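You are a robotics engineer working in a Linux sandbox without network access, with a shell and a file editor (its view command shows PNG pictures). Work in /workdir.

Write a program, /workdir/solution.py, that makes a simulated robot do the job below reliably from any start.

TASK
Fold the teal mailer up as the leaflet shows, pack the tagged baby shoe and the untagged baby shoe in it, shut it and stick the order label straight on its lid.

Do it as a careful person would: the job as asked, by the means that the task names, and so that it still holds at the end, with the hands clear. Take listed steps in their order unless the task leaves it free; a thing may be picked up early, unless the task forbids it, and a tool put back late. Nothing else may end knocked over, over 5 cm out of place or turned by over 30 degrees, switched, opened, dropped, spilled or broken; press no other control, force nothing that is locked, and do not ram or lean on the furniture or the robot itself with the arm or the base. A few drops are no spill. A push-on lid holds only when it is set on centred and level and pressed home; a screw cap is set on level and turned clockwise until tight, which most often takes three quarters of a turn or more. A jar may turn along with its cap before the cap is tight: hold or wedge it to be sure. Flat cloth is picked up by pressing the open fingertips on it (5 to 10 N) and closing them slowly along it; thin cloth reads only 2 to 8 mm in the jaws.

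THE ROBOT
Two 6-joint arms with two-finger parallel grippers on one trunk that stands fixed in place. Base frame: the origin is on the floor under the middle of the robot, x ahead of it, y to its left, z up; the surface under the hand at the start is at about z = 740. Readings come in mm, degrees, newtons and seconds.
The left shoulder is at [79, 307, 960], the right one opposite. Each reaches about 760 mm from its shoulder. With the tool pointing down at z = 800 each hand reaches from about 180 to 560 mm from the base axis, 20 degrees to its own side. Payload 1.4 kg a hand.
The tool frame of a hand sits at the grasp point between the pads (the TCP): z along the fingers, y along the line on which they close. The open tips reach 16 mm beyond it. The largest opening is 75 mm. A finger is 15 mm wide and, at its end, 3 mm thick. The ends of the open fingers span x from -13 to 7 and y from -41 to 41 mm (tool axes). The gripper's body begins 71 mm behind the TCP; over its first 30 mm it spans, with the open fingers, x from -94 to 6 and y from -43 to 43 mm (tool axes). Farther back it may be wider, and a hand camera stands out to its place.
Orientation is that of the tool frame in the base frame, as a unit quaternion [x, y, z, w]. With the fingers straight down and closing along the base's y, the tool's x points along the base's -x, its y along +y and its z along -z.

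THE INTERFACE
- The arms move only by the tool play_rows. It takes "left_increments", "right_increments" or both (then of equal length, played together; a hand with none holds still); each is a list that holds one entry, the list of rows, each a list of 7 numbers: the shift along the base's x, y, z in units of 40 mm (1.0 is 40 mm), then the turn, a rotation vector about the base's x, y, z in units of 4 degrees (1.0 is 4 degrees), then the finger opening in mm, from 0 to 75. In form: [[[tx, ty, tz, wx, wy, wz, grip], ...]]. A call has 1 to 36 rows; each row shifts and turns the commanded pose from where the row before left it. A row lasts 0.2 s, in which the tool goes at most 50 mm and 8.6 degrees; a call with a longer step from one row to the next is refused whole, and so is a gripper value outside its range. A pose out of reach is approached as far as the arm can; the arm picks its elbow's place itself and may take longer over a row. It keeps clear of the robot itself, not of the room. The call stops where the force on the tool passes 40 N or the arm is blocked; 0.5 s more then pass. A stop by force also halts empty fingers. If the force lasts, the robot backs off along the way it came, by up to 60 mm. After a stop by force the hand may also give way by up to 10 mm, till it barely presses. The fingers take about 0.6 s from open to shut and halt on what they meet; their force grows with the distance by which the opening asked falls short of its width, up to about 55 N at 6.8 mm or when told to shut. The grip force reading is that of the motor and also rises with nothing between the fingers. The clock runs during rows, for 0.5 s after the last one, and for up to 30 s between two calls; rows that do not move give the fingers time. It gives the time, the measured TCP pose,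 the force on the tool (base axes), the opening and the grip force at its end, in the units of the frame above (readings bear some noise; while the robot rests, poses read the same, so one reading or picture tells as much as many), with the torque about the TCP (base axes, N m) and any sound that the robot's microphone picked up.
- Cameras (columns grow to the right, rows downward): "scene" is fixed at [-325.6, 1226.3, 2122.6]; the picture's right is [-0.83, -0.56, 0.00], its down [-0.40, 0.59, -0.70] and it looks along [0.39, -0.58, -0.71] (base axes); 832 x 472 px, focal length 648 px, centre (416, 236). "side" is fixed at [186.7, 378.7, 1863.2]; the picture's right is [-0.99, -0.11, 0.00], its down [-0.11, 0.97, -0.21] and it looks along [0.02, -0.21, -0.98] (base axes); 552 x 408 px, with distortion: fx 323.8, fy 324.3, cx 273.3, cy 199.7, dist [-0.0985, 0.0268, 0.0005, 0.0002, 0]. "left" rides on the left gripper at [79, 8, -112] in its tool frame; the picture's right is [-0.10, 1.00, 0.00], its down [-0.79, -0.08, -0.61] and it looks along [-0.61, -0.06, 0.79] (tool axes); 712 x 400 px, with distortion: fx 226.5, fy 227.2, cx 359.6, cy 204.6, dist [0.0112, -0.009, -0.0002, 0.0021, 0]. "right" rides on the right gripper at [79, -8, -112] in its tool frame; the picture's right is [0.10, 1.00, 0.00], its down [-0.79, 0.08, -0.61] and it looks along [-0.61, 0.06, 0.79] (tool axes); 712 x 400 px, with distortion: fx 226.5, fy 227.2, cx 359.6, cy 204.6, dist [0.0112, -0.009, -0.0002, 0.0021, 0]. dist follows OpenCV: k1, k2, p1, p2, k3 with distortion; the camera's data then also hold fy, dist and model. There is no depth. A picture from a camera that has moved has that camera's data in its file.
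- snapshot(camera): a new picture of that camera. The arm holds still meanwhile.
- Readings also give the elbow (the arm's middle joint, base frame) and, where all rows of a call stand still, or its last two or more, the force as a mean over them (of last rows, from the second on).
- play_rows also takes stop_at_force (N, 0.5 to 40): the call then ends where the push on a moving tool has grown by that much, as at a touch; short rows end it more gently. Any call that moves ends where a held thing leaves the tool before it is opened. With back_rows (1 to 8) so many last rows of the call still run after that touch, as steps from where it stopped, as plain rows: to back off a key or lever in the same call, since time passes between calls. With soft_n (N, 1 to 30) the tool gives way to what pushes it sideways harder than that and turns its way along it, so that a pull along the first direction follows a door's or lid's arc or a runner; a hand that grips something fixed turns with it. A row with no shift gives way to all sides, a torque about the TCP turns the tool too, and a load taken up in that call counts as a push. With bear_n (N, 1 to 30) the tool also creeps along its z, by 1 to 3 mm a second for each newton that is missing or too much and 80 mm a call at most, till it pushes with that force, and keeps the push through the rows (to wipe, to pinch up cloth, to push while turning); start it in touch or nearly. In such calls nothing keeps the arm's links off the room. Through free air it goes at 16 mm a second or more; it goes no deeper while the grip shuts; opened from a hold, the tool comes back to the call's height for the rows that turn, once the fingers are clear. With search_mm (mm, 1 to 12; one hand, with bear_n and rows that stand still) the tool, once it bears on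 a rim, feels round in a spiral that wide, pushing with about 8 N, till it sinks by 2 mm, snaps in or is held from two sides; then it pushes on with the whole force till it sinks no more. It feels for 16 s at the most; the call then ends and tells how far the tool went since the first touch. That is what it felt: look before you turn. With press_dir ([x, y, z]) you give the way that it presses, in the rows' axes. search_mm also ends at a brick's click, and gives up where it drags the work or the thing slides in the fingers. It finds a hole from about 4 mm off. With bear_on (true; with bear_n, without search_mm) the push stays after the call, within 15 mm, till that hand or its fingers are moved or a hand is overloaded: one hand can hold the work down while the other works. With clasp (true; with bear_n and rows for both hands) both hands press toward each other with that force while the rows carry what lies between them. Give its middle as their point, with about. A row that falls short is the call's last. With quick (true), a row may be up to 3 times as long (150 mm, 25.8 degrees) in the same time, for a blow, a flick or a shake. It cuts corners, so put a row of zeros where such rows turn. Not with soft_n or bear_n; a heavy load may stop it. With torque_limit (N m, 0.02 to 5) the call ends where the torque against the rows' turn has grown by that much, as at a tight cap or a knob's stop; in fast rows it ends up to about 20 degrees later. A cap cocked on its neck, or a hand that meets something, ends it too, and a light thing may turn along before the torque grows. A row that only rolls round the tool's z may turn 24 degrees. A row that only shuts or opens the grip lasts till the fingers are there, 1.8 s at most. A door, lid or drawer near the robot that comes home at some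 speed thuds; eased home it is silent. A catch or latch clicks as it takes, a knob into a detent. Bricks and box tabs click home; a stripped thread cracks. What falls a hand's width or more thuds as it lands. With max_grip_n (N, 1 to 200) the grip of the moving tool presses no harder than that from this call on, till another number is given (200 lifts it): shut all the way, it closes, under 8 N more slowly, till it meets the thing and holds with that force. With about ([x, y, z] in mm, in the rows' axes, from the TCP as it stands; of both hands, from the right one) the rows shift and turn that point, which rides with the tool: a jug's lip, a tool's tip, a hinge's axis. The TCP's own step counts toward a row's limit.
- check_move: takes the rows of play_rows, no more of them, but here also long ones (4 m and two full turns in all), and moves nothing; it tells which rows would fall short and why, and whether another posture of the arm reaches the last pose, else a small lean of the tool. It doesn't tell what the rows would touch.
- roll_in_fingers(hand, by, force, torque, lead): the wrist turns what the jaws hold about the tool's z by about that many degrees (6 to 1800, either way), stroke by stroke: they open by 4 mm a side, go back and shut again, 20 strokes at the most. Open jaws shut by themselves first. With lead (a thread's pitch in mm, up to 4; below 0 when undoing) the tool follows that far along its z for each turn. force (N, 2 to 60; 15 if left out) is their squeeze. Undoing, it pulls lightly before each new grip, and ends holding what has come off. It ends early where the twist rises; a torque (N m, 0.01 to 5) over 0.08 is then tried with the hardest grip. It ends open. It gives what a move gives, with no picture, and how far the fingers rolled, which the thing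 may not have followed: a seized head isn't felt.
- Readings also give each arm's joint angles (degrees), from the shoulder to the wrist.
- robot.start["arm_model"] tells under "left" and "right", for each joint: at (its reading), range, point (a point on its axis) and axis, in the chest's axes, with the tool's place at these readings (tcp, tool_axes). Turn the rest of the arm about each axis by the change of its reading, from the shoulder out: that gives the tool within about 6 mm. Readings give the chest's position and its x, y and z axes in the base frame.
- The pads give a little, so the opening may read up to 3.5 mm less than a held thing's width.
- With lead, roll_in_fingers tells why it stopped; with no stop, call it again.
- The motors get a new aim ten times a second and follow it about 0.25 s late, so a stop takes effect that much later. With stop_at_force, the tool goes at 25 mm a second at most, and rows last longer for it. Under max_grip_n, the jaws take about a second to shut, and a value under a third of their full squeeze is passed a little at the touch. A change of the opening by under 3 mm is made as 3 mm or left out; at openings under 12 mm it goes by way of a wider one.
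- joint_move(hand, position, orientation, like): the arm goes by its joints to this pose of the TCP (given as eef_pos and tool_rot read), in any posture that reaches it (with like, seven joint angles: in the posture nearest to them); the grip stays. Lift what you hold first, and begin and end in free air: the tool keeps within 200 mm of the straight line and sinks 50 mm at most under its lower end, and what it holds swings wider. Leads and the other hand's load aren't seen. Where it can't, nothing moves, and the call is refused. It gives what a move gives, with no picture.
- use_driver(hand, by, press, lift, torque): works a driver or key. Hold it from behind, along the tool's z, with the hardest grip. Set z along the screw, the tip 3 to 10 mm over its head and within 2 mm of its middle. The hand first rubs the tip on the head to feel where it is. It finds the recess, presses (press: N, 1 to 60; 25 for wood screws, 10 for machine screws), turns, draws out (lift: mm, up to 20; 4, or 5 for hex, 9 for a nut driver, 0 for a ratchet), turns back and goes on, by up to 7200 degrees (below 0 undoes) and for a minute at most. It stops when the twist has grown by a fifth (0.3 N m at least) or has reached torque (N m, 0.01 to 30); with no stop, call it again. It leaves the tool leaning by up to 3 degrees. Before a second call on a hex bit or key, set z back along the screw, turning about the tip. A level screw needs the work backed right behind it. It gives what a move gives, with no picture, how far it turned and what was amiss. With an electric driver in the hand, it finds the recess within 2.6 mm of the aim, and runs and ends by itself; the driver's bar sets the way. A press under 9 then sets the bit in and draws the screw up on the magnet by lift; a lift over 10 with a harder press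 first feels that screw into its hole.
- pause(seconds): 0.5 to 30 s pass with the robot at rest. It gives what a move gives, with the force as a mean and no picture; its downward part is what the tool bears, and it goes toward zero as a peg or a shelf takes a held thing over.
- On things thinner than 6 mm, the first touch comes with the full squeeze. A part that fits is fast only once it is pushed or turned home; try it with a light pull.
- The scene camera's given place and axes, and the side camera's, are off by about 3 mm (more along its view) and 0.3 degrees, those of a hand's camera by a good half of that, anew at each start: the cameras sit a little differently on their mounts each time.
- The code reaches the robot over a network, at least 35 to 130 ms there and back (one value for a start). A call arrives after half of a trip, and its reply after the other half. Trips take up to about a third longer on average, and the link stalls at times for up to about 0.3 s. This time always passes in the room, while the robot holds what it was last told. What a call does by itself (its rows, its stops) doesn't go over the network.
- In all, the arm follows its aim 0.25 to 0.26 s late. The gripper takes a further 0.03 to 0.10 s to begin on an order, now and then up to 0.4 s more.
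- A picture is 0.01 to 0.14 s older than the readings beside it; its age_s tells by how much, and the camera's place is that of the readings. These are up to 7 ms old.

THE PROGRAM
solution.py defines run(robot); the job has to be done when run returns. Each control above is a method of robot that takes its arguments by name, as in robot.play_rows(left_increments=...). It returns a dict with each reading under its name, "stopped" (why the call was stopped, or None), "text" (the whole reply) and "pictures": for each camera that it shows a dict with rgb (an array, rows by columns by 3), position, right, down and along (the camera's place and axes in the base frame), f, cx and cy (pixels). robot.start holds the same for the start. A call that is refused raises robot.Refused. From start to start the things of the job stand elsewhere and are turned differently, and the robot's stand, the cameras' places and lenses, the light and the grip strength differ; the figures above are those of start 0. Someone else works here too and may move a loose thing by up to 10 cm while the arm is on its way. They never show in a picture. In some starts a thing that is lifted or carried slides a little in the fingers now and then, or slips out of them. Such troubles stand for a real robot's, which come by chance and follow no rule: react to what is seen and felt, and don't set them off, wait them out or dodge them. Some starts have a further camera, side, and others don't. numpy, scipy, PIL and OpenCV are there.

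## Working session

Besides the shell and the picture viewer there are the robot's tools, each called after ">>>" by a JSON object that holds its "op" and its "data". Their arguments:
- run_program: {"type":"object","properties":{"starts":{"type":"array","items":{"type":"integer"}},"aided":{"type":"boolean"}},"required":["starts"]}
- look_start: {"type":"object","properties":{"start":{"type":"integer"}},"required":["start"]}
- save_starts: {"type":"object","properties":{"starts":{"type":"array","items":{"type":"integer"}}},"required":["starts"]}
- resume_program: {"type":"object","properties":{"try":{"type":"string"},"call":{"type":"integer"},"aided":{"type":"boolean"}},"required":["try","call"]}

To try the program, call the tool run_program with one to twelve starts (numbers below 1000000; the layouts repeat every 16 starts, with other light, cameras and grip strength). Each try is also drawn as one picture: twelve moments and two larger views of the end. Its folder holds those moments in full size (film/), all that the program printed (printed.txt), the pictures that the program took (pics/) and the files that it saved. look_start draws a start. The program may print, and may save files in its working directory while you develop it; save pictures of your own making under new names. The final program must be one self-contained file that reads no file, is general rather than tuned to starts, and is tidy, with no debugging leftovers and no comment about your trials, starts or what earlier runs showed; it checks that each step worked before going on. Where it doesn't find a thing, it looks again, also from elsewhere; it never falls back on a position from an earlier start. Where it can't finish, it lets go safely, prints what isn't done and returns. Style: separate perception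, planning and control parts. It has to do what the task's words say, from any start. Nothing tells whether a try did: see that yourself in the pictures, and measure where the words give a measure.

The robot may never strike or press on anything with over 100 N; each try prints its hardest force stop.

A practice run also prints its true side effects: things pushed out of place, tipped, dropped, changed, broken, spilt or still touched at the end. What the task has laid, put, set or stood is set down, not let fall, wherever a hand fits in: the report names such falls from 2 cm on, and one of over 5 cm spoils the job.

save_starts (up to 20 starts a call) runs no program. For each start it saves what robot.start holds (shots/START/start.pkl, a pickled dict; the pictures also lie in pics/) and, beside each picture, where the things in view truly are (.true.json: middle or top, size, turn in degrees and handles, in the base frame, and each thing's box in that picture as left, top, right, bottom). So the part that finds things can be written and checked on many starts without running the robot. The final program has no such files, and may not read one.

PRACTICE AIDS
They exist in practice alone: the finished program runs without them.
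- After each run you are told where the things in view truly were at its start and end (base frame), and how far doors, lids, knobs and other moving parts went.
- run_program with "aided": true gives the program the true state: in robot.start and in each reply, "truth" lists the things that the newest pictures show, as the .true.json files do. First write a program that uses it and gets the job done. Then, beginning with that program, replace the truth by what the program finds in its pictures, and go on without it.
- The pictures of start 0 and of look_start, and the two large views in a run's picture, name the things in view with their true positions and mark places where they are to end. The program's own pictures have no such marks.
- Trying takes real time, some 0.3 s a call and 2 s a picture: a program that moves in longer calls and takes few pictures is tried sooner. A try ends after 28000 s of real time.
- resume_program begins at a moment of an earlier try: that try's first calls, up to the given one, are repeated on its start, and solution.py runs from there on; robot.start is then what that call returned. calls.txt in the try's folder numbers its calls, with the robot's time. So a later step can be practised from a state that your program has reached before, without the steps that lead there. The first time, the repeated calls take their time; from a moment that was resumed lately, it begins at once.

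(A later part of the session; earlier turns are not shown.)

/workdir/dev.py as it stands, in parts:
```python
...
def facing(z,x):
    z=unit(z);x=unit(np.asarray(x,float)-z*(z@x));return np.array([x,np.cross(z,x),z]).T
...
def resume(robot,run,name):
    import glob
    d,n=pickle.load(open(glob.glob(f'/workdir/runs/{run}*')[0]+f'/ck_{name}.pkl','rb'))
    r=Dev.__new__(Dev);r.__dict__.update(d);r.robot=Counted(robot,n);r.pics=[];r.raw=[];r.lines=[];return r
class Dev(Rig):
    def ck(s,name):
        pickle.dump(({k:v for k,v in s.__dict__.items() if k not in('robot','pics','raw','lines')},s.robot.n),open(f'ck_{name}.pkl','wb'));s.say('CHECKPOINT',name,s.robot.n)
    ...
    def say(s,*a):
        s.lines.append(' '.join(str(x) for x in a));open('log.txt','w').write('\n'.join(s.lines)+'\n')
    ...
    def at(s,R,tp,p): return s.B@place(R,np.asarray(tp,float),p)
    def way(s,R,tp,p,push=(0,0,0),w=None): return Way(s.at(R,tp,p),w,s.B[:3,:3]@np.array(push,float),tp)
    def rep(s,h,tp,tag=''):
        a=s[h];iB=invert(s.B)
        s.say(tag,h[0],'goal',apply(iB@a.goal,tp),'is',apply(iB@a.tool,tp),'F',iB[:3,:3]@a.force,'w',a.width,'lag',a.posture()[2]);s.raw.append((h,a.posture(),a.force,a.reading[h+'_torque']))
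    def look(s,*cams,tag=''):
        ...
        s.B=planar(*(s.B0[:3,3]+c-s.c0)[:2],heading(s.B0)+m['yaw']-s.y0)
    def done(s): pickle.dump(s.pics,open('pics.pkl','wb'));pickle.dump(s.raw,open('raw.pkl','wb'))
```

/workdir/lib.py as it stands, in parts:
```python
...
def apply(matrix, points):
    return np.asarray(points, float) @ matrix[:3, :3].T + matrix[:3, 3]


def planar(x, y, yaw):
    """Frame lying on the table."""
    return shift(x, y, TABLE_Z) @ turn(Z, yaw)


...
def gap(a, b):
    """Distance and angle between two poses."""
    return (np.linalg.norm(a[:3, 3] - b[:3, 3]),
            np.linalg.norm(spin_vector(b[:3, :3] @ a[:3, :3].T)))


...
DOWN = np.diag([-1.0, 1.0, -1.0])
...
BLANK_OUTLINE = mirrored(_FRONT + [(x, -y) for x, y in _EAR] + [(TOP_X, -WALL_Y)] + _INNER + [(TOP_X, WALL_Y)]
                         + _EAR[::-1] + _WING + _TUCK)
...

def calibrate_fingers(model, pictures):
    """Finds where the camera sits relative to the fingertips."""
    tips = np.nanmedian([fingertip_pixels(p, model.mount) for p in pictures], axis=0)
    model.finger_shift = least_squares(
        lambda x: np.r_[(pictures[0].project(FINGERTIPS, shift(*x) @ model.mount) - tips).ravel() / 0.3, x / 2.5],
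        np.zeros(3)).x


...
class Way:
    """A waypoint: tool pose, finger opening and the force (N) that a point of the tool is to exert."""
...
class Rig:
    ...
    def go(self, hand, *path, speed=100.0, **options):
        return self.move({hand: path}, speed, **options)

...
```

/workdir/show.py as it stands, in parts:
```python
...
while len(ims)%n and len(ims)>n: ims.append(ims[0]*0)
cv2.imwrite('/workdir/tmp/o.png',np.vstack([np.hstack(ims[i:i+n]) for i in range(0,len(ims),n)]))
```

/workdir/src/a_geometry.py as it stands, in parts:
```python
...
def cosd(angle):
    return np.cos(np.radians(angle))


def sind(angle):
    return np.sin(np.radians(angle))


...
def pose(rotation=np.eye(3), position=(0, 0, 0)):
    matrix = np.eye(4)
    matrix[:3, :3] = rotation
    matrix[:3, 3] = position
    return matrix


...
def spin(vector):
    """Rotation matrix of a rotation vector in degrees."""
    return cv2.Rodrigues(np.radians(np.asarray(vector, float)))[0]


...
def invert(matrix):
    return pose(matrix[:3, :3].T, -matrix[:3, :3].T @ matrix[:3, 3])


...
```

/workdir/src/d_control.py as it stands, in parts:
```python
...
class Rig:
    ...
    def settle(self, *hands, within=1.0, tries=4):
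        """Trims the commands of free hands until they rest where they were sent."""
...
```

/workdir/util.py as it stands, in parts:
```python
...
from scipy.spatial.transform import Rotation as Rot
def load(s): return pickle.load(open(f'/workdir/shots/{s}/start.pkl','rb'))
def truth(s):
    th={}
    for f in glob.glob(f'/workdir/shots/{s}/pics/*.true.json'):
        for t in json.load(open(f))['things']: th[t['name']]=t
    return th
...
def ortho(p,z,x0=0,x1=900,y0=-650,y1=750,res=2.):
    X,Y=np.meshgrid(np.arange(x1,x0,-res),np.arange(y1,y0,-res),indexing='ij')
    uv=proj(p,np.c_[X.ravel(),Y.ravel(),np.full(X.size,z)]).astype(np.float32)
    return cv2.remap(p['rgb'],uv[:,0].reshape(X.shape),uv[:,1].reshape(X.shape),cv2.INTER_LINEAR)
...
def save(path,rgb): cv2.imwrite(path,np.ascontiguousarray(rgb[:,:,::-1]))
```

```bash
cd /workdir
cat > tmp/lay.py <<'E'
import sys;sys.path.insert(0,'/workdir')
from util import *
from lib import BLANK_OUTLINE,planar,apply
P=pickle.load(open('/workdir/tmp/poses.pkl','rb'))
ims=[]
for s in range(16):
    st=load(s);T=truth(s);res=3.2
    a=ortho(st['pictures']['side'],740,0,950,-620,720,res).astype(float)
    im=(255*(a/255)**.8).astype(np.uint8).copy()
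    def px(p): p=np.atleast_2d(p);return np.c_[(720-p[:,1])/res,(950-p[:,0])/res].round().astype(np.int32)
    c,y=P[s];B=planar(c[0],c[1],y)
    cv2.polylines(im,[px(apply(B,np.c_[BLANK_OUTLINE,BLANK_OUTLINE[:,0]*0]))],True,(255,255,0),1)
    for n,t in T.items():
        if 'shoe' in n or 'label' in n:
            w,h=t['size'][:2];F=planar(*t['centre'][:2],t['yaw'])
            cv2.polylines(im,[px(apply(F,[[-w/2,-h/2,0],[w/2,-h/2,0],[w/2,h/2,0],[-w/2,h/2,0]]))],True,(255,0,0),1)
            if 'label' in n: cv2.polylines(im,[px(apply(F,[[-60,-18,0],[60,-18,0],[60,100,0],[-60,100,0]]))],True,(0,255,0),1)
    for x in (200,400,600): cv2.line(im,tuple(px([x,20])[0]),tuple(px([x,-20])[0]),(255,0,255),1)
    cv2.putText(im,str(s),(4,16),0,.6,(0,255,0),2);ims.append(im)
save('/workdir/tmp/o.png',np.vstack([np.hstack(ims[i:i+4]) for i in range(0,16,4)]))
E
python3 tmp/lay.py
```

```text
(no output)
```

View /workdir/tmp/o.png

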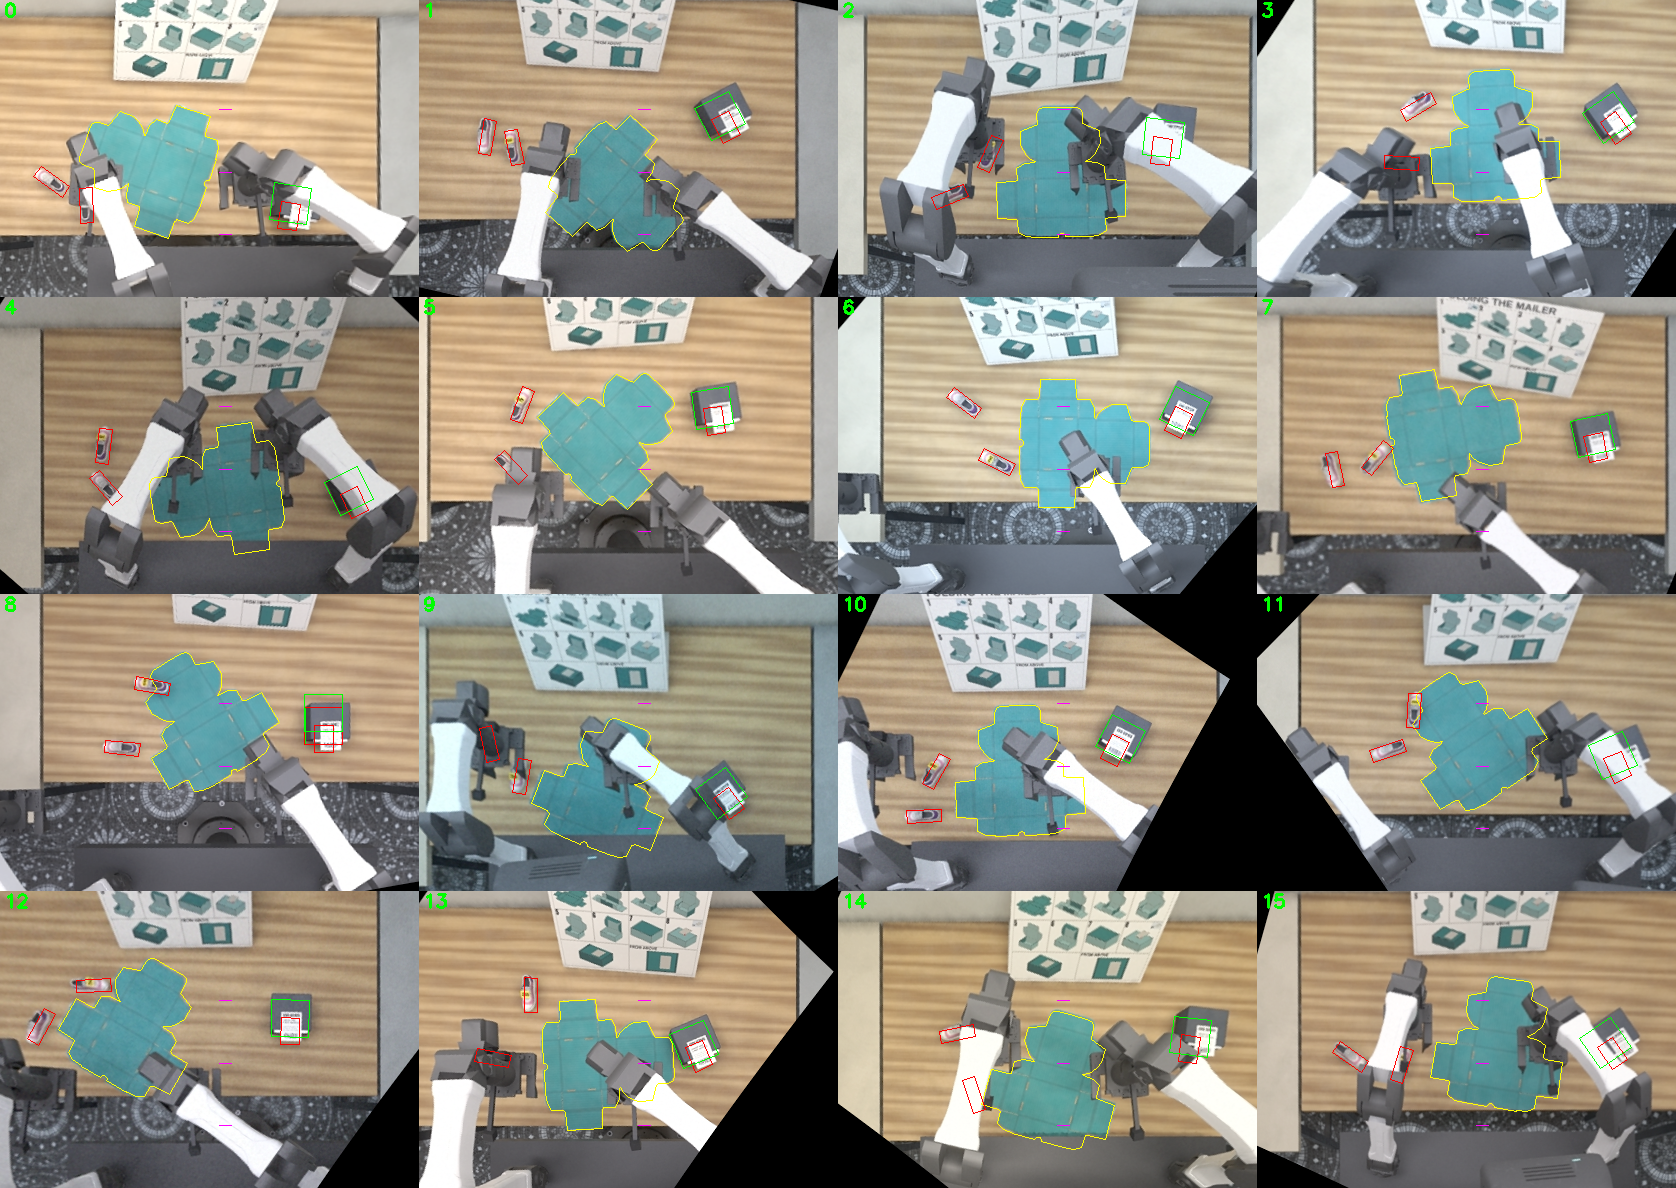

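```bash
cd /workdir && cat > solution.py <<'E'
import sys
sys.path.insert(0,'/workdir')
from dev import *
def run(robot):
    r=resume(robot,'012','end')
    try: exp(r)
    finally: r.done()
def exp(r):
    tip=[0,0,16]
    RH=facing([sind(30),0,-cosd(30)],-Y)
    r.go('left',Way(),speed=20)
    r.go('left',r.at(RH,tip,[-50,0,20]),r.at(RH,tip,[-50,35,20]),r.at(RH,tip,[-50,35,4]),speed=50)
    r.go('left',r.way(RH,tip,[-50,35,2],[0,0,-25]),speed=20);r.rep('left',tip)
    th=30
    RF=facing([0,sind(th),-cosd(th)],X);tp=[0,37.5,16]
    def arc(a,f,rad=42): return r.way(RF,tp,[45,-62-rad*cosd(a),rad*sind(a)+2],f*np.array([0,sind(a),cosd(a)]))
    r.go('right',arc(45,0),arc(60,0),arc(75,0),arc(90,1,48),arc(105,2,48),arc(120,3,48),arc(135,3.5,48),arc(150,4,48),speed=40)
    for a,f in ((155,5),(160,6),(165,8),(170,12)):
        r.go('right',arc(a,f,48),speed=30);r.rep('right',tp);r.look('right',tag=str(a))
    r.go('right',arc(150,0,52),arc(135,0,52),arc(105,0,52),arc(75,0),arc(45,0),speed=40);r.look('right',tag='free')
    # unfold with the other finger's pad
    RV=facing([0,0,-1],X);tq=[0,-37.5,16]
    r.go('right',r.at(RV,tq,[45,-40,75]),r.at(RV,tq,[45,-40,42]),speed=60)
    def back(a,f,rad=45): return r.way(RV,tq,[45,-62-rad*cosd(a),rad*sind(a)+2],-f*np.array([0,sind(a),cosd(a)]))
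    r.go('right',back(90,0),back(75,1),back(60,2),back(45,2.5),speed=40);r.rep('right',tq);r.look('right',tag='back45')
    r.go('right',back(60,0),back(90,0),back(110,0),speed=40);r.look('right',tag='free')
    r.go('right',back(90,0),back(75,1),back(60,2),back(45,2.5),back(30,3),back(15,3),back(0,4,50),speed=40);r.rep('right',tq);r.look('right',tag='back0')
    r.go('right',back(0,10,52),speed=40);r.rep('right',tq);r.look('right',tag='back-')
    r.go('right',back(15,0),back(30,0),back(60,0),back(90,0),back(110,0),speed=40);r.look('right',tag='free')
    # friction
    r.go('right',r.at(RV,tq,[45,-40,100]),pose(DOWN,[400,-330,850]),speed=100)
    r.go('right',Way(pose(DOWN,[400,-330,760]),0),speed=60)
    r.go('right',Way(pose(DOWN,[400,-330,756]),0,[0,0,-12]),speed=20)
    for f in (2,4,6,8,10,12,14):
        r.go('right',Way(None,0,[0,-f,-12]),speed=20);r.rep('right',tip,tag=f'table {f}')
        if gap(r['right'].tool,r['right'].goal)[0]>12: break
    r.go('right',pose(DOWN,[400,-330,850]))
    r.go('left',Way(None,0,[0,0,-12]),speed=20)
    for f in (2,4,6,8,10,12,14):
        r.go('left',Way(None,0,[0,f,-12]),speed=20);r.rep('left',tip,tag=f'card {f}');r.look('side')
        if gap(r['left'].tool,r['left'].goal)[0]>15: break
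E
```

```text
(no output)
```

>>> {"op": "resume_program", "data": {"try": "012_start3", "call": 39, "aided": true}}

```text
start 3: the program ran to its end; ended at 141 s after 49 calls; force stops 0; side effects: mailer is still touched; picture: runs/013_start3/film.png
truly, at the start (base frame, mm): teal mailer middle [431.0, -43.0, 741.0], turned -87.0 degrees; tagged baby shoe middle [430.0, 258.0, 761.0], turned 87.0 degrees; teal mailer inside top [435.0, -43.0, 742.0], turned -87.0 degrees; untagged baby shoe middle [610.0, 205.0, 761.0], turned -59.0 degrees; order label middle [542.0, -427.0, 815.0], turned -55.0 degrees; teal mailer right front ear middle [347.0, -159.0, 741.0], turned to -0.0 degrees (shut 90.0, open 0.0); teal mailer left front ear middle [335.0, 63.0, 741.0], turned to -0.0 degrees (shut 90.0, open 0.0); teal mailer right wall top middle [439.0, -189.0, 741.0], turned to 0.0 degrees (shut 90.0, open 0.0); teal mailer right outer wall middle [437.0, -158.0, 741.0], turned to 0.0 degrees (shut 90.0, open 0.0); teal mailer right inner wall middle [440.0, -220.0, 741.0], turned to 0.0 degrees (shut 90.0, open 0.0); teal mailer left wall top middle [423.0, 103.0, 741.0], turned to 0.0 degrees (shut 90.0, open 0.0); teal mailer left inner wall middle [421.0, 134.0, 741.0], turned to 0.0 degrees (shut 90.0, open 0.0); teal mailer left outer wall middle [425.0, 72.0, 741.0], turned to 0.0 degrees (shut 90.0, open 0.0); teal mailer front wall middle [340.0, -48.0, 741.0], turned to 0.0 degrees (shut 90.0, open 0.0); teal mailer right back ear middle [526.0, -149.0, 741.0], turned to 0.0 degrees (shut 90.0, open 0.0); teal mailer left back ear middle [514.0, 73.0, 741.0], turned to 0.0 degrees (shut 90.0, open 0.0)
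truly, at the end (base frame, mm): teal mailer middle [394.0, -37.0, 741.0], turned -87.0 degrees; tagged baby shoe middle [430.0, 258.0, 761.0], turned 87.0 degrees; teal mailer inside top [398.0, -36.0, 742.0], turned -87.0 degrees; untagged baby shoe middle [610.0, 205.0, 761.0], turned -59.0 degrees; order label middle [542.0, -427.0, 815.0], turned -55.0 degrees; teal mailer left outer wall middle [388.0, 78.0, 741.0], turned to 0.5 degrees (shut 90.0, open 0.0); teal mailer left back ear middle [478.0, 79.0, 741.0], turned to 0.3 degrees (shut 90.0, open 0.0); teal mailer back wall middle [485.0, -32.0, 741.0], turned to 0.1 degrees (shut 90.0, open 0.0); teal mailer left wall top middle [386.0, 109.0, 742.0], turned to 0.1 degrees (shut 90.0, open 0.0); teal mailer front wall middle [329.0, -40.0, 769.0], turned to 83.1 degrees (shut 90.0, open 0.0); teal mailer left inner wall middle [385.0, 140.0, 742.0], turned to 0.0 degrees (shut 90.0, open 0.0); teal mailer left front ear middle [307.0, 64.0, 766.0], turned to -36.8 degrees (shut 90.0, open 0.0); teal mailer left lid wing middle [572.0, 72.0, 741.0], turned to 0.1 degrees (shut 90.0, open 0.0); teal mailer right inner wall middle [403.0, -214.0, 741.0], turned to -0.1 degrees (shut 90.0, open 0.0); teal mailer lid middle [575.0, -27.0, 741.0], turned to -0.2 degrees (shut 90.0, open 0.0); teal mailer right wall top middle [402.0, -183.0, 741.0], turned to -0.1 degrees (shut 90.0, open 0.0)
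truly, parts that move: teal mailer right front ear turns from 90 (shut) to 0 (open) degrees: -0 at the start, -74.4 to -0 on the way, -27.9 at the end; teal mailer left front ear turns from 90 (shut) to 0 (open) degrees: -0 at the start, -74.4 to -0 on the way, -36.8 at the end; teal mailer right wall top turns from 90 (shut) to 0 (open) degrees: 0 at the start, -0.1 to 0 on the way, -0.1 at the end; teal mailer right outer wall turns from 90 (shut) to 0 (open) degrees: 0 at the start, 0 to 0 on the way, 0 at the end; teal mailer right inner wall turns from 90 (shut) to 0 (open) degrees: 0 at the start, -0.1 to 0 on the way, -0.1 at the end; teal mailer left wall top turns from 90 (shut) to 0 (open) degrees: 0 at the start, 0 to 0.1 on the way, 0.1 at the end; teal mailer left inner wall turns from 90 (shut) to 0 (open) degrees: 0 at the start, 0 to 0 on the way, 0 at the end; teal mailer left outer wall turns from 90 (shut) to 0 (open) degrees: 0 at the start, 0 to 0.5 on the way, 0.5 at the end
```

```bash
cd /workdir && cat $(ls -d runs/* | tail -1)/log.txt
```

```text
 l goal [-50.  35.   2.] is [-54.6  31.8  -1.7] F [-0.9 -0.8 24.6] w 0.0 lag [  0.2  -8.2  -3.3  -4.  -12.1   3.1]
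 r goal [ 45.  -18.6  22.2] is [ 47.  -22.   25.5] F [-0.1 -3.9  6.9] w 75.0 lag [ 0.7 -2.5  0.6  2.1  1.5 -0.1]
LOOK 0 155 [396.0, -48.0, 741.0] -85.0 tilt 0 {'F': 148.8, 'Rfe': -24.0, 'Lfe': -24.0}
 r goal [ 45.  -17.   18.4] is [ 46.6 -20.2  22.3] F [ 1.7 -5.2  9.5] w 74.9 lag [ 0.8 -2.6  0.   2.2  2.1 -0.1]
LOOK 1 160 [396.0, -48.0, 741.0] -85.0 tilt 0 {'F': 152.8, 'Rfe': -36.1, 'Lfe': -36.1}
 r goal [ 45.  -15.7  14.4] is [ 46.3 -18.1  17.3] F [-0.5 -2.8  7.1] w 74.9 lag [ 0.6 -2.9 -0.4  1.5  2.5 -0.4]
LOOK 2 165 [396.0, -48.0, 741.0] -85.0 tilt 0 {'Rfe': -63.6, 'F': 160.2, 'Lfe': -63.6}
 r goal [ 45.  -14.8  10.3] is [ 46.3 -17.8  12.9] F [-0.  -2.7 15.6] w 74.6 lag [ 0.6 -4.  -0.9  0.3  3.8 -0.9]
LOOK 3 170 [396.0, -48.0, 741.0] -85.0 tilt 0 {'Rfe': -74.4, 'F': 163.7, 'Lfe': -74.4}
LOOK 4 free [396.0, -48.0, 741.0] -85.0 tilt 0 {'F': 91.3, 'Rfe': -36.4, 'Lfe': -36.4}
 r goal [ 45.  -93.9  33.8] is [ 42.7 -74.2  40.2] F [0.  5.4 3.7] w 75.0 lag [-1.4 -0.6 -1.4 -4.1  4.3 -1.6]
LOOK 5 back45 [394.0, -47.0, 741.0] -87.0 tilt 0 {'F': 81.7, 'Rfe': -28.8, 'Lfe': -37.2}
LOOK 6 free [394.0, -47.0, 741.0] -87.0 tilt 0 {'F': 82.5, 'Rfe': -28.7, 'Lfe': -37.2}
 r goal [  45. -112.    2.] is [ 36.4 -71.4  13.6] F [0.1 6.6 5.2] w 75.0 lag [-1.9 -2.1 -2.  -5.1  6.  -1.7]
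LOOK 7 back0 [393.0, -46.0, 741.0] -87.0 tilt 0 {'F': 82.1, 'Rfe': -27.8, 'Lfe': -37.6}
 r goal [  45. -114.    2.] is [ 34.6 -71.9  10.2] F [1.  6.1 5.8] w 75.0 lag [-2.  -2.5 -1.8 -7.2  7.7 -1.8]
LOOK 8 back- [393.0, -46.0, 741.0] -87.0 tilt 0 {'F': 81.9, 'Rfe': -27.7, 'Lfe': -37.7}
LOOK 9 free [393.0, -46.0, 741.0] -87.0 tilt 0 {'F': 82.5, 'Rfe': -27.9, 'Lfe': -38.2}
table 2 r goal [273.6 -16.5  -0. ] is [274.3 -18.3  -2.2] F [-2.  -1.7 14.3] w 0.0 lag [ 0.6 -3.4 -1.5  3.4 -1.2 -0.2]
table 4 r goal [273.6 -16.5  -0.1] is [274.7 -18.2  -2.1] F [-4.2  1.3 13.9] w 0.0 lag [ 1.  -3.4 -1.5  3.6 -3.1  0.3]
table 6 r goal [273.6 -16.6  -0.1] is [275.3 -18.3  -2.2] F [-4.5 -0.4 13.1] w 0.0 lag [ 1.5 -3.3 -1.4  3.9 -5.1  0.7]
table 8 r goal [273.6 -16.6  -0.1] is [276.1 -18.2  -1.9] F [-7.   1.5 12.6] w 0.0 lag [ 1.9 -3.4 -1.3  4.  -7.1  1.2]
table 10 r goal [273.6 -16.7  -0.1] is [276.7 -18.2  -2.2] F [-8.2  1.3 14.2] w 0.0 lag [ 2.4 -3.2 -1.4  4.3 -9.   1.6]
table 12 r goal [273.5 -16.7  -0.2] is [278.3 -18.4  -2. ] F [-9.8  0.1 13.7] w 0.0 lag [  2.7  -3.3  -1.3   4.4 -10.8   2. ]
table 14 r goal [273.5 -16.8  -0.2] is [280.2 -18.2  -2.2] F [-10.8   1.4  14.1] w 0.0 lag [  3.1  -3.2  -1.4   4.7 -12.5   2.6]
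card 2 l goal [-50.   34.9   2.1] is [-53.   33.6   1.3] F [ 2.6 -1.5 13. ] w 0.0 lag [ 0.5 -4.  -2.2 -2.3 -7.1  1.8]
LOOK 10  [393.0, -46.0, 741.0] -87.0 tilt 0 {'F': 82.5, 'Lfe': -38.2}
card 4 l goal [-50.1  34.9   2.1] is [-53.5  33.2   1. ] F [ 3.  -1.2 12.2] w 0.0 lag [ 1.  -4.1 -2.5 -3.2 -8.5  2.2]
LOOK 11  [393.0, -46.0, 741.0] -87.0 tilt 0 {'F': 82.5, 'Lfe': -38.2}
card 6 l goal [-50.1  34.8   2.1] is [-54.4  33.    0.6] F [ 4.3 -1.1 11.8] w 0.0 lag [ 1.5 -4.3 -2.6 -4.5 -9.8  2.6]
LOOK 12  [393.0, -46.0, 741.0] -87.0 tilt 0 {'F': 82.5, 'Lfe': -38.2}
card 8 l goal [-50.1  34.8   2.1] is [-55.1  33.2   0.8] F [ 6.8 -0.6 12.7] w 0.0 lag [  1.9  -4.5  -2.8  -5.7 -11.3   2.9]
LOOK 13  [393.0, -46.0, 741.0] -87.0 tilt 0 {'F': 82.5, 'Lfe': -38.2}
card 10 l goal [-50.1  34.7   2.2] is [-61.7  34.4   0.5] F [ 5.7 -0.1 13.4] w 0.0 lag [  1.9  -4.7  -3.2  -5.7 -11.9   2.9]
LOOK 14  [394.0, -41.0, 741.0] -87.0 tilt 0 {'Lo': 0.3, 'F': 83.0, 'Lfe': -36.9}
card 12 l goal [-50.1  34.7   2.2] is [-68.5  35.6   0.2] F [ 6.6  0.2 12.3] w 0.0 lag [  2.   -5.   -3.6  -5.7 -12.5   3. ]
LOOK 15  [394.0, -37.0, 741.0] -87.0 tilt 0 {'Lo': 0.5, 'Lbe': 0.3, 'F': 83.1, 'Lfe': -36.8}
```

```bash
cd /workdir
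python3 - <<'E'
s=open('/workdir/dev.py').read()
s=s.replace("    def done(s): ","    def done(s): s.ck('last');")
open('/workdir/dev.py','w').write(s)
E
cat > solution.py <<'E'
import sys
sys.path.insert(0,'/workdir')
from dev import *
def run(robot):
    r=Dev(robot)
    try: exp(r)
    finally: r.done()
def exp(r):
    tip=[0,0,16]
    RH=facing([sind(25),0,-cosd(25)],-Y)
    r.go('right',pose(DOWN,[330,-250,930]),speed=150)
    r.go('left',r.way(RH,tip,[-35,20,60],w=0),speed=150)
    r.go('left',r.at(RH,tip,[-35,20,8]),speed=30);r.settle('left')
    r.go('left',r.way(RH,tip,[-35,20,2],[0,0,-24]),speed=20);r.rep('left',tip);r.ck('held')
    tp=[0,37.5,16];k=0
    def now(): return apply(invert(r.B)@r['right'].tool,tp)
    for th in (3,8,14,-20):
      for fy in (3,4.5,6.5):
        k+=1
        RF=facing([0,sind(abs(th)),-cosd(th)],X);w=75;tp=[0,37.5,16]
        if th<0: w=0;tp=[0,-3,16]
        x=30+k%3*8
        r.go('right',r.way(RF,tp,[x,-130,25],w=w),speed=150)
        r.go('right',r.at(RF,tp,[x,-128,6]),speed=40);r.settle('right',within=2,tries=2)
        r.go('right',r.way(RF,tp,[x,-128,0],[0,0,-3]),r.way(RF,tp,[x,-120,0],[0,fy+1,-3.5]),speed=15);out=[now()]
        r.go('right',r.way(RF,tp,[x,-120,0],[0,fy,0]),r.way(RF,tp,[x,-120,3],[0,fy,0]),speed=6);out.append(now())
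        r.go('right',r.way(RF,tp,[x,-119.5,8],[0,fy,0]),speed=8);out.append(now())
        r.say(th,fy,*out)
        if out[-1][1]<-116: r.look('right')
        r.go('right',r.way(RF,tp,[x,-120,8]) ,r.way(RF,tp,[x,-130,15]),speed=40)
    r.look('right')
E
```

```text
(no output)
```

>>> {"op": "run_program", "data": {"starts": [3], "aided": true}}

```text
start 3: the program ran to its end; ended at 126 s after 93 calls; force stops 0; side effects: mailer is still touched; picture: runs/014_start3/film.png
truly, at the start (base frame, mm): teal mailer middle [431.0, -43.0, 741.0], turned -87.0 degrees; tagged baby shoe middle [430.0, 258.0, 761.0], turned 87.0 degrees; teal mailer inside top [435.0, -43.0, 742.0], turned -87.0 degrees; untagged baby shoe middle [610.0, 205.0, 761.0], turned -59.0 degrees; order label middle [542.0, -427.0, 815.0], turned -55.0 degrees; teal mailer right front ear middle [347.0, -159.0, 741.0], turned to -0.0 degrees (shut 90.0, open 0.0); teal mailer left front ear middle [335.0, 63.0, 741.0], turned to -0.0 degrees (shut 90.0, open 0.0); teal mailer right wall top middle [439.0, -189.0, 741.0], turned to 0.0 degrees (shut 90.0, open 0.0); teal mailer right outer wall middle [437.0, -158.0, 741.0], turned to 0.0 degrees (shut 90.0, open 0.0); teal mailer right inner wall middle [440.0, -220.0, 741.0], turned to 0.0 degrees (shut 90.0, open 0.0); teal mailer left wall top middle [423.0, 103.0, 741.0], turned to 0.0 degrees (shut 90.0, open 0.0); teal mailer left inner wall middle [421.0, 134.0, 741.0], turned to 0.0 degrees (shut 90.0, open 0.0); teal mailer left outer wall middle [425.0, 72.0, 741.0], turned to 0.0 degrees (shut 90.0, open 0.0); teal mailer front wall middle [340.0, -48.0, 741.0], turned to 0.0 degrees (shut 90.0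, open 0.0); teal mailer right back ear middle [526.0, -149.0, 741.0], turned to 0.0 degrees (shut 90.0, open 0.0); teal mailer left back ear middle [514.0, 73.0, 741.0], turned to 0.0 degrees (shut 90.0, open 0.0)
truly, at the end (base frame, mm): teal mailer middle [433.0, -43.0, 741.0], turned -86.0 degrees; tagged baby shoe middle [430.0, 258.0, 761.0], turned 87.0 degrees; teal mailer inside top [437.0, -42.0, 742.0], turned -86.0 degrees; untagged baby shoe middle [610.0, 205.0, 761.0], turned -59.0 degrees; order label middle [542.0, -427.0, 815.0], turned -55.0 degrees; teal mailer front wall middle [343.0, -49.0, 741.0], turned to 0.0 degrees (shut 90.0, open 0.0); teal mailer left outer wall middle [426.0, 72.0, 741.0], turned to 0.3 degrees (shut 90.0, open 0.0); teal mailer back wall middle [524.0, -36.0, 741.0], turned to 0.0 degrees (shut 90.0, open 0.0); teal mailer right front ear middle [352.0, -160.0, 741.0], turned to -0.0 degrees (shut 90.0, open 0.0); teal mailer left back ear middle [515.0, 74.0, 741.0], turned to 0.0 degrees (shut 90.0, open 0.0); teal mailer left wall top middle [423.0, 103.0, 741.0], turned to -0.0 degrees (shut 90.0, open 0.0); teal mailer left front ear middle [337.0, 62.0, 741.0], turned to 0.0 degrees (shut 90.0, open 0.0); teal mailer left inner wall middle [421.0, 134.0, 741.0], turned to -0.0 degrees (shut 90.0, open 0.0); teal mailer right outer wall middle [441.0, -157.0, 741.0], turned to 0.1 degrees (shut 90.0, open 0.0); teal mailer lid middle [614.0, -30.0, 741.0], turned to -0.0 degrees (shut 90.0, open 0.0); teal mailer right back ear middle [530.0, -147.0, 741.0], turned to 0.0 degrees (shut 90.0, open 0.0)
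truly, parts that move: teal mailer right front ear turns from 90 (shut) to 0 (open) degrees: -0 at the start, -0 to -0 on the way, -0 at the end; teal mailer left front ear turns from 90 (shut) to 0 (open) degrees: -0 at the start, -0 to -0 on the way, 0 at the end; teal mailer right wall top turns from 90 (shut) to 0 (open) degrees: 0 at the start, -0.1 to 0 on the way, -0.1 at the end; teal mailer right outer wall turns from 90 (shut) to 0 (open) degrees: 0 at the start, 0 to 0.2 on the way, 0.1 at the end; teal mailer right inner wall turns from 90 (shut) to 0 (open) degrees: 0 at the start, 0 to 0 on the way, -0 at the end; teal mailer left wall top turns from 90 (shut) to 0 (open) degrees: 0 at the start, 0 to 0 on the way, -0 at the end; teal mailer left inner wall turns from 90 (shut) to 0 (open) degrees: 0 at the start, 0 to 0 on the way, -0 at the end; teal mailer left outer wall turns from 90 (shut) to 0 (open) degrees: 0 at the start, 0 to 0.4 on the way, 0.3 at the end
```

```bash
cd /workdir && cat $(ls -d runs/* | tail -1)/log.txt
```

```text
 l goal [-35.  20.   2.] is [-38.7  17.   -0.8] F [-0.9 -0.8 24.6] w 0.0 lag [  0.2  -8.6  -3.8  -1.5 -10.3   2.2]
CHECKPOINT held 7
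3 3 [  39.6 -124.4   -0.5] [  39.5 -121.4    0.2] [  36.  -111.9    4. ]
3 4.5 [  42.7 -119.7   -0.6] [  42.6 -119.7    2.9] [  42.7 -119.2    7.4]
LOOK 0  [431.0, -43.0, 741.0] -87.0 tilt 0 {'F': 8.3}
3 6.5 [  29.8 -118.9   -0.2] [  29.9 -119.     2.6] [ 19.5 -81.1  11.9]
8 3 [  36.7 -119.4    0.2] [  36.8 -119.6    1.5] [  36.6 -119.2    6.9]
LOOK 1  [432.0, -43.0, 741.0] -87.0 tilt 0 {'F': 6.9}
8 4.5 [  43.6 -118.8    0. ] [  44.5 -119.     1. ] [ 34.4 -93.   12.9]
8 6.5 [  30.4 -118.     0.1] [  31.  -118.1    1.7] [ 19.5 -78.5  15.7]
14 3 [  37.4 -118.8    0.3] [  31.6 -105.     4.7] [  30.2 -101.2   10.2]
14 4.5 [  45.  -117.9   -0.2] [ 35.2 -96.8   6.9] [ 32.8 -89.7  14.5]
14 6.5 [  28.9 -116.9    0.7] [  29.7 -117.5    1.2] [ 16.4 -81.9  18.3]
-20 3 [  35.1 -117.3    1.6] [  25.3 -102.3   12.6] [ 22.5 -97.9  19.2]
-20 4.5 [  32.9 -100.6    5.3] [ 31.2 -95.4  14.3] [ 31.2 -95.2  18.3]
-20 6.5 [ 17.7 -91.5   9.9] [ 16.5 -86.8  18.3] [ 16.5 -86.4  22.8]
LOOK 2  [433.0, -43.0, 741.0] -86.0 tilt 0 {'Lo': 0.3}
CHECKPOINT last 93
```

```bash
cd /workdir && cat > solution.py <<'E'
import sys
sys.path.insert(0,'/workdir')
from dev import *
def run(robot):
    r=resume(robot,'014','held')
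    try: exp(r)
    finally: r.done()
def exp(r):
    k=0
    def now(): return apply(invert(r.B)@r['right'].tool,tp)
    trials=[(0,th,0,3.5) for th in (-8,-3,2,7,12)]*2+[(75,2,ph,f) for ph in (0,20,-20,-35) for f in (2.5,3.5,4.5)]+[(0,3,ph,3.5) for ph in (20,-20,-35)]
    for w,th,ph,fy in trials:
        k+=1
        RF=spin(X*th)@facing([-sind(ph),0,-cosd(ph)],X);tp=[0,37.5,16] if w else [0,-3,16]
        if ph>0: tp[0]=3
        if ph<0: tp[0]=-3
        x=35+k%3*8
        try:
            r.go('right',r.way(RF,tp,[x,-127,15],w=w),speed=150)
        except Failed: r.say('unreachable');continue
        r.go('right',r.at(RF,tp,[x,-126,5]),speed=40);r.settle('right',within=2,tries=2)
        r.go('right',r.way(RF,tp,[x,-126,0],[0,0,-2]),r.way(RF,tp,[x,-120,0],[0,fy+1,-2]),speed=15);out=[now()]
        r.go('right',r.way(RF,tp,[x,-120,0],[0,fy,0]),r.way(RF,tp,[x,-120,3],[0,fy,0]),speed=10);out.append(now())
        r.go('right',r.way(RF,tp,[x,-119.5,8],[0,fy,0]),speed=12);out.append(now())
        if out[-1][1]<-116: r.look('right');r.lines.pop()
        r.say(w,th,ph,fy,*out,r.ang.get('F') if out[-1][1]<-116 else 'x')
        r.go('right',r.way(RF,tp,[x,-120,8]) ,r.way(RF,tp,[x,-127,15]),speed=40)
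    r.look('right')
E
```

```text
(no output)
```

>>> {"op": "resume_program", "data": {"try": "014_start3", "call": 7, "aided": true}}

```text
start 3: the program ran to its end; ended at 223 s after 194 calls; force stops 0; side effects: mailer is still touched; picture: runs/015_start3/film.png
truly, at the start (base frame, mm): teal mailer middle [431.0, -43.0, 741.0], turned -87.0 degrees; tagged baby shoe middle [430.0, 258.0, 761.0], turned 87.0 degrees; teal mailer inside top [435.0, -43.0, 742.0], turned -87.0 degrees; untagged baby shoe middle [610.0, 205.0, 761.0], turned -59.0 degrees; order label middle [542.0, -427.0, 815.0], turned -55.0 degrees; teal mailer right front ear middle [347.0, -159.0, 741.0], turned to -0.0 degrees (shut 90.0, open 0.0); teal mailer left front ear middle [335.0, 63.0, 741.0], turned to -0.0 degrees (shut 90.0, open 0.0); teal mailer right wall top middle [439.0, -189.0, 741.0], turned to 0.0 degrees (shut 90.0, open 0.0); teal mailer right outer wall middle [437.0, -158.0, 741.0], turned to 0.0 degrees (shut 90.0, open 0.0); teal mailer right inner wall middle [440.0, -220.0, 741.0], turned to 0.0 degrees (shut 90.0, open 0.0); teal mailer left wall top middle [423.0, 103.0, 741.0], turned to 0.0 degrees (shut 90.0, open 0.0); teal mailer left inner wall middle [421.0, 134.0, 741.0], turned to 0.0 degrees (shut 90.0, open 0.0); teal mailer left outer wall middle [425.0, 72.0, 741.0], turned to 0.0 degrees (shut 90.0, open 0.0); teal mailer front wall middle [340.0, -48.0, 741.0], turned to 0.0 degrees (shut 90.0, open 0.0); teal mailer right back ear middle [526.0, -149.0, 741.0], turned to 0.0 degrees (shut 90.0, open 0.0); teal mailer left back ear middle [514.0, 73.0, 741.0], turned to 0.0 degrees (shut 90.0, open 0.0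)
truly, at the end (base frame, mm): teal mailer middle [433.0, -43.0, 741.0], turned -86.0 degrees; tagged baby shoe middle [430.0, 258.0, 761.0], turned 87.0 degrees; teal mailer inside top [437.0, -43.0, 742.0], turned -86.0 degrees; untagged baby shoe middle [610.0, 205.0, 761.0], turned -59.0 degrees; order label middle [542.0, -427.0, 815.0], turned -55.0 degrees; teal mailer front wall middle [343.0, -49.0, 741.0], turned to 0.0 degrees (shut 90.0, open 0.0); teal mailer left outer wall middle [426.0, 72.0, 741.0], turned to 0.0 degrees (shut 90.0, open 0.0); teal mailer back wall middle [524.0, -37.0, 741.0], turned to 0.0 degrees (shut 90.0, open 0.0); teal mailer right front ear middle [351.0, -160.0, 741.0], turned to 0.0 degrees (shut 90.0, open 0.0); teal mailer left back ear middle [515.0, 73.0, 741.0], turned to 0.0 degrees (shut 90.0, open 0.0); teal mailer left wall top middle [424.0, 103.0, 741.0], turned to -0.0 degrees (shut 90.0, open 0.0); teal mailer left front ear middle [337.0, 62.0, 741.0], turned to 0.0 degrees (shut 90.0, open 0.0); teal mailer left inner wall middle [422.0, 134.0, 741.0], turned to -0.0 degrees (shut 90.0, open 0.0); teal mailer right outer wall middle [440.0, -158.0, 741.0], turned to 0.0 degrees (shut 90.0, open 0.0); teal mailer lid middle [614.0, -32.0, 741.0], turned to -0.0 degrees (shut 90.0, open 0.0); teal mailer right back ear middle [529.0, -148.0, 741.0], turned to 0.0 degrees (shut 90.0, open 0.0)
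truly, parts that move: teal mailer right front ear turns from 90 (shut) to 0 (open) degrees: -0 at the start, -0 to -0 on the way, 0 at the end; teal mailer left front ear turns from 90 (shut) to 0 (open) degrees: -0 at the start, -0 to -0 on the way, 0 at the end; teal mailer right wall top turns from 90 (shut) to 0 (open) degrees: 0 at the start, 0 to 0 on the way, -0 at the end; teal mailer right outer wall turns from 90 (shut) to 0 (open) degrees: 0 at the start, 0 to 0.1 on the way, 0 at the end; teal mailer right inner wall turns from 90 (shut) to 0 (open) degrees: 0 at the start, 0 to 0 on the way, -0 at the end; teal mailer left wall top turns from 90 (shut) to 0 (open) degrees: 0 at the start, 0 to 0 on the way, -0 at the end; teal mailer left inner wall turns from 90 (shut) to 0 (open) degrees: 0 at the start, 0 to 0 on the way, -0 at the end; teal mailer left outer wall turns from 90 (shut) to 0 (open) degrees: 0 at the start, 0 to 0.1 on the way, 0 at the end
```

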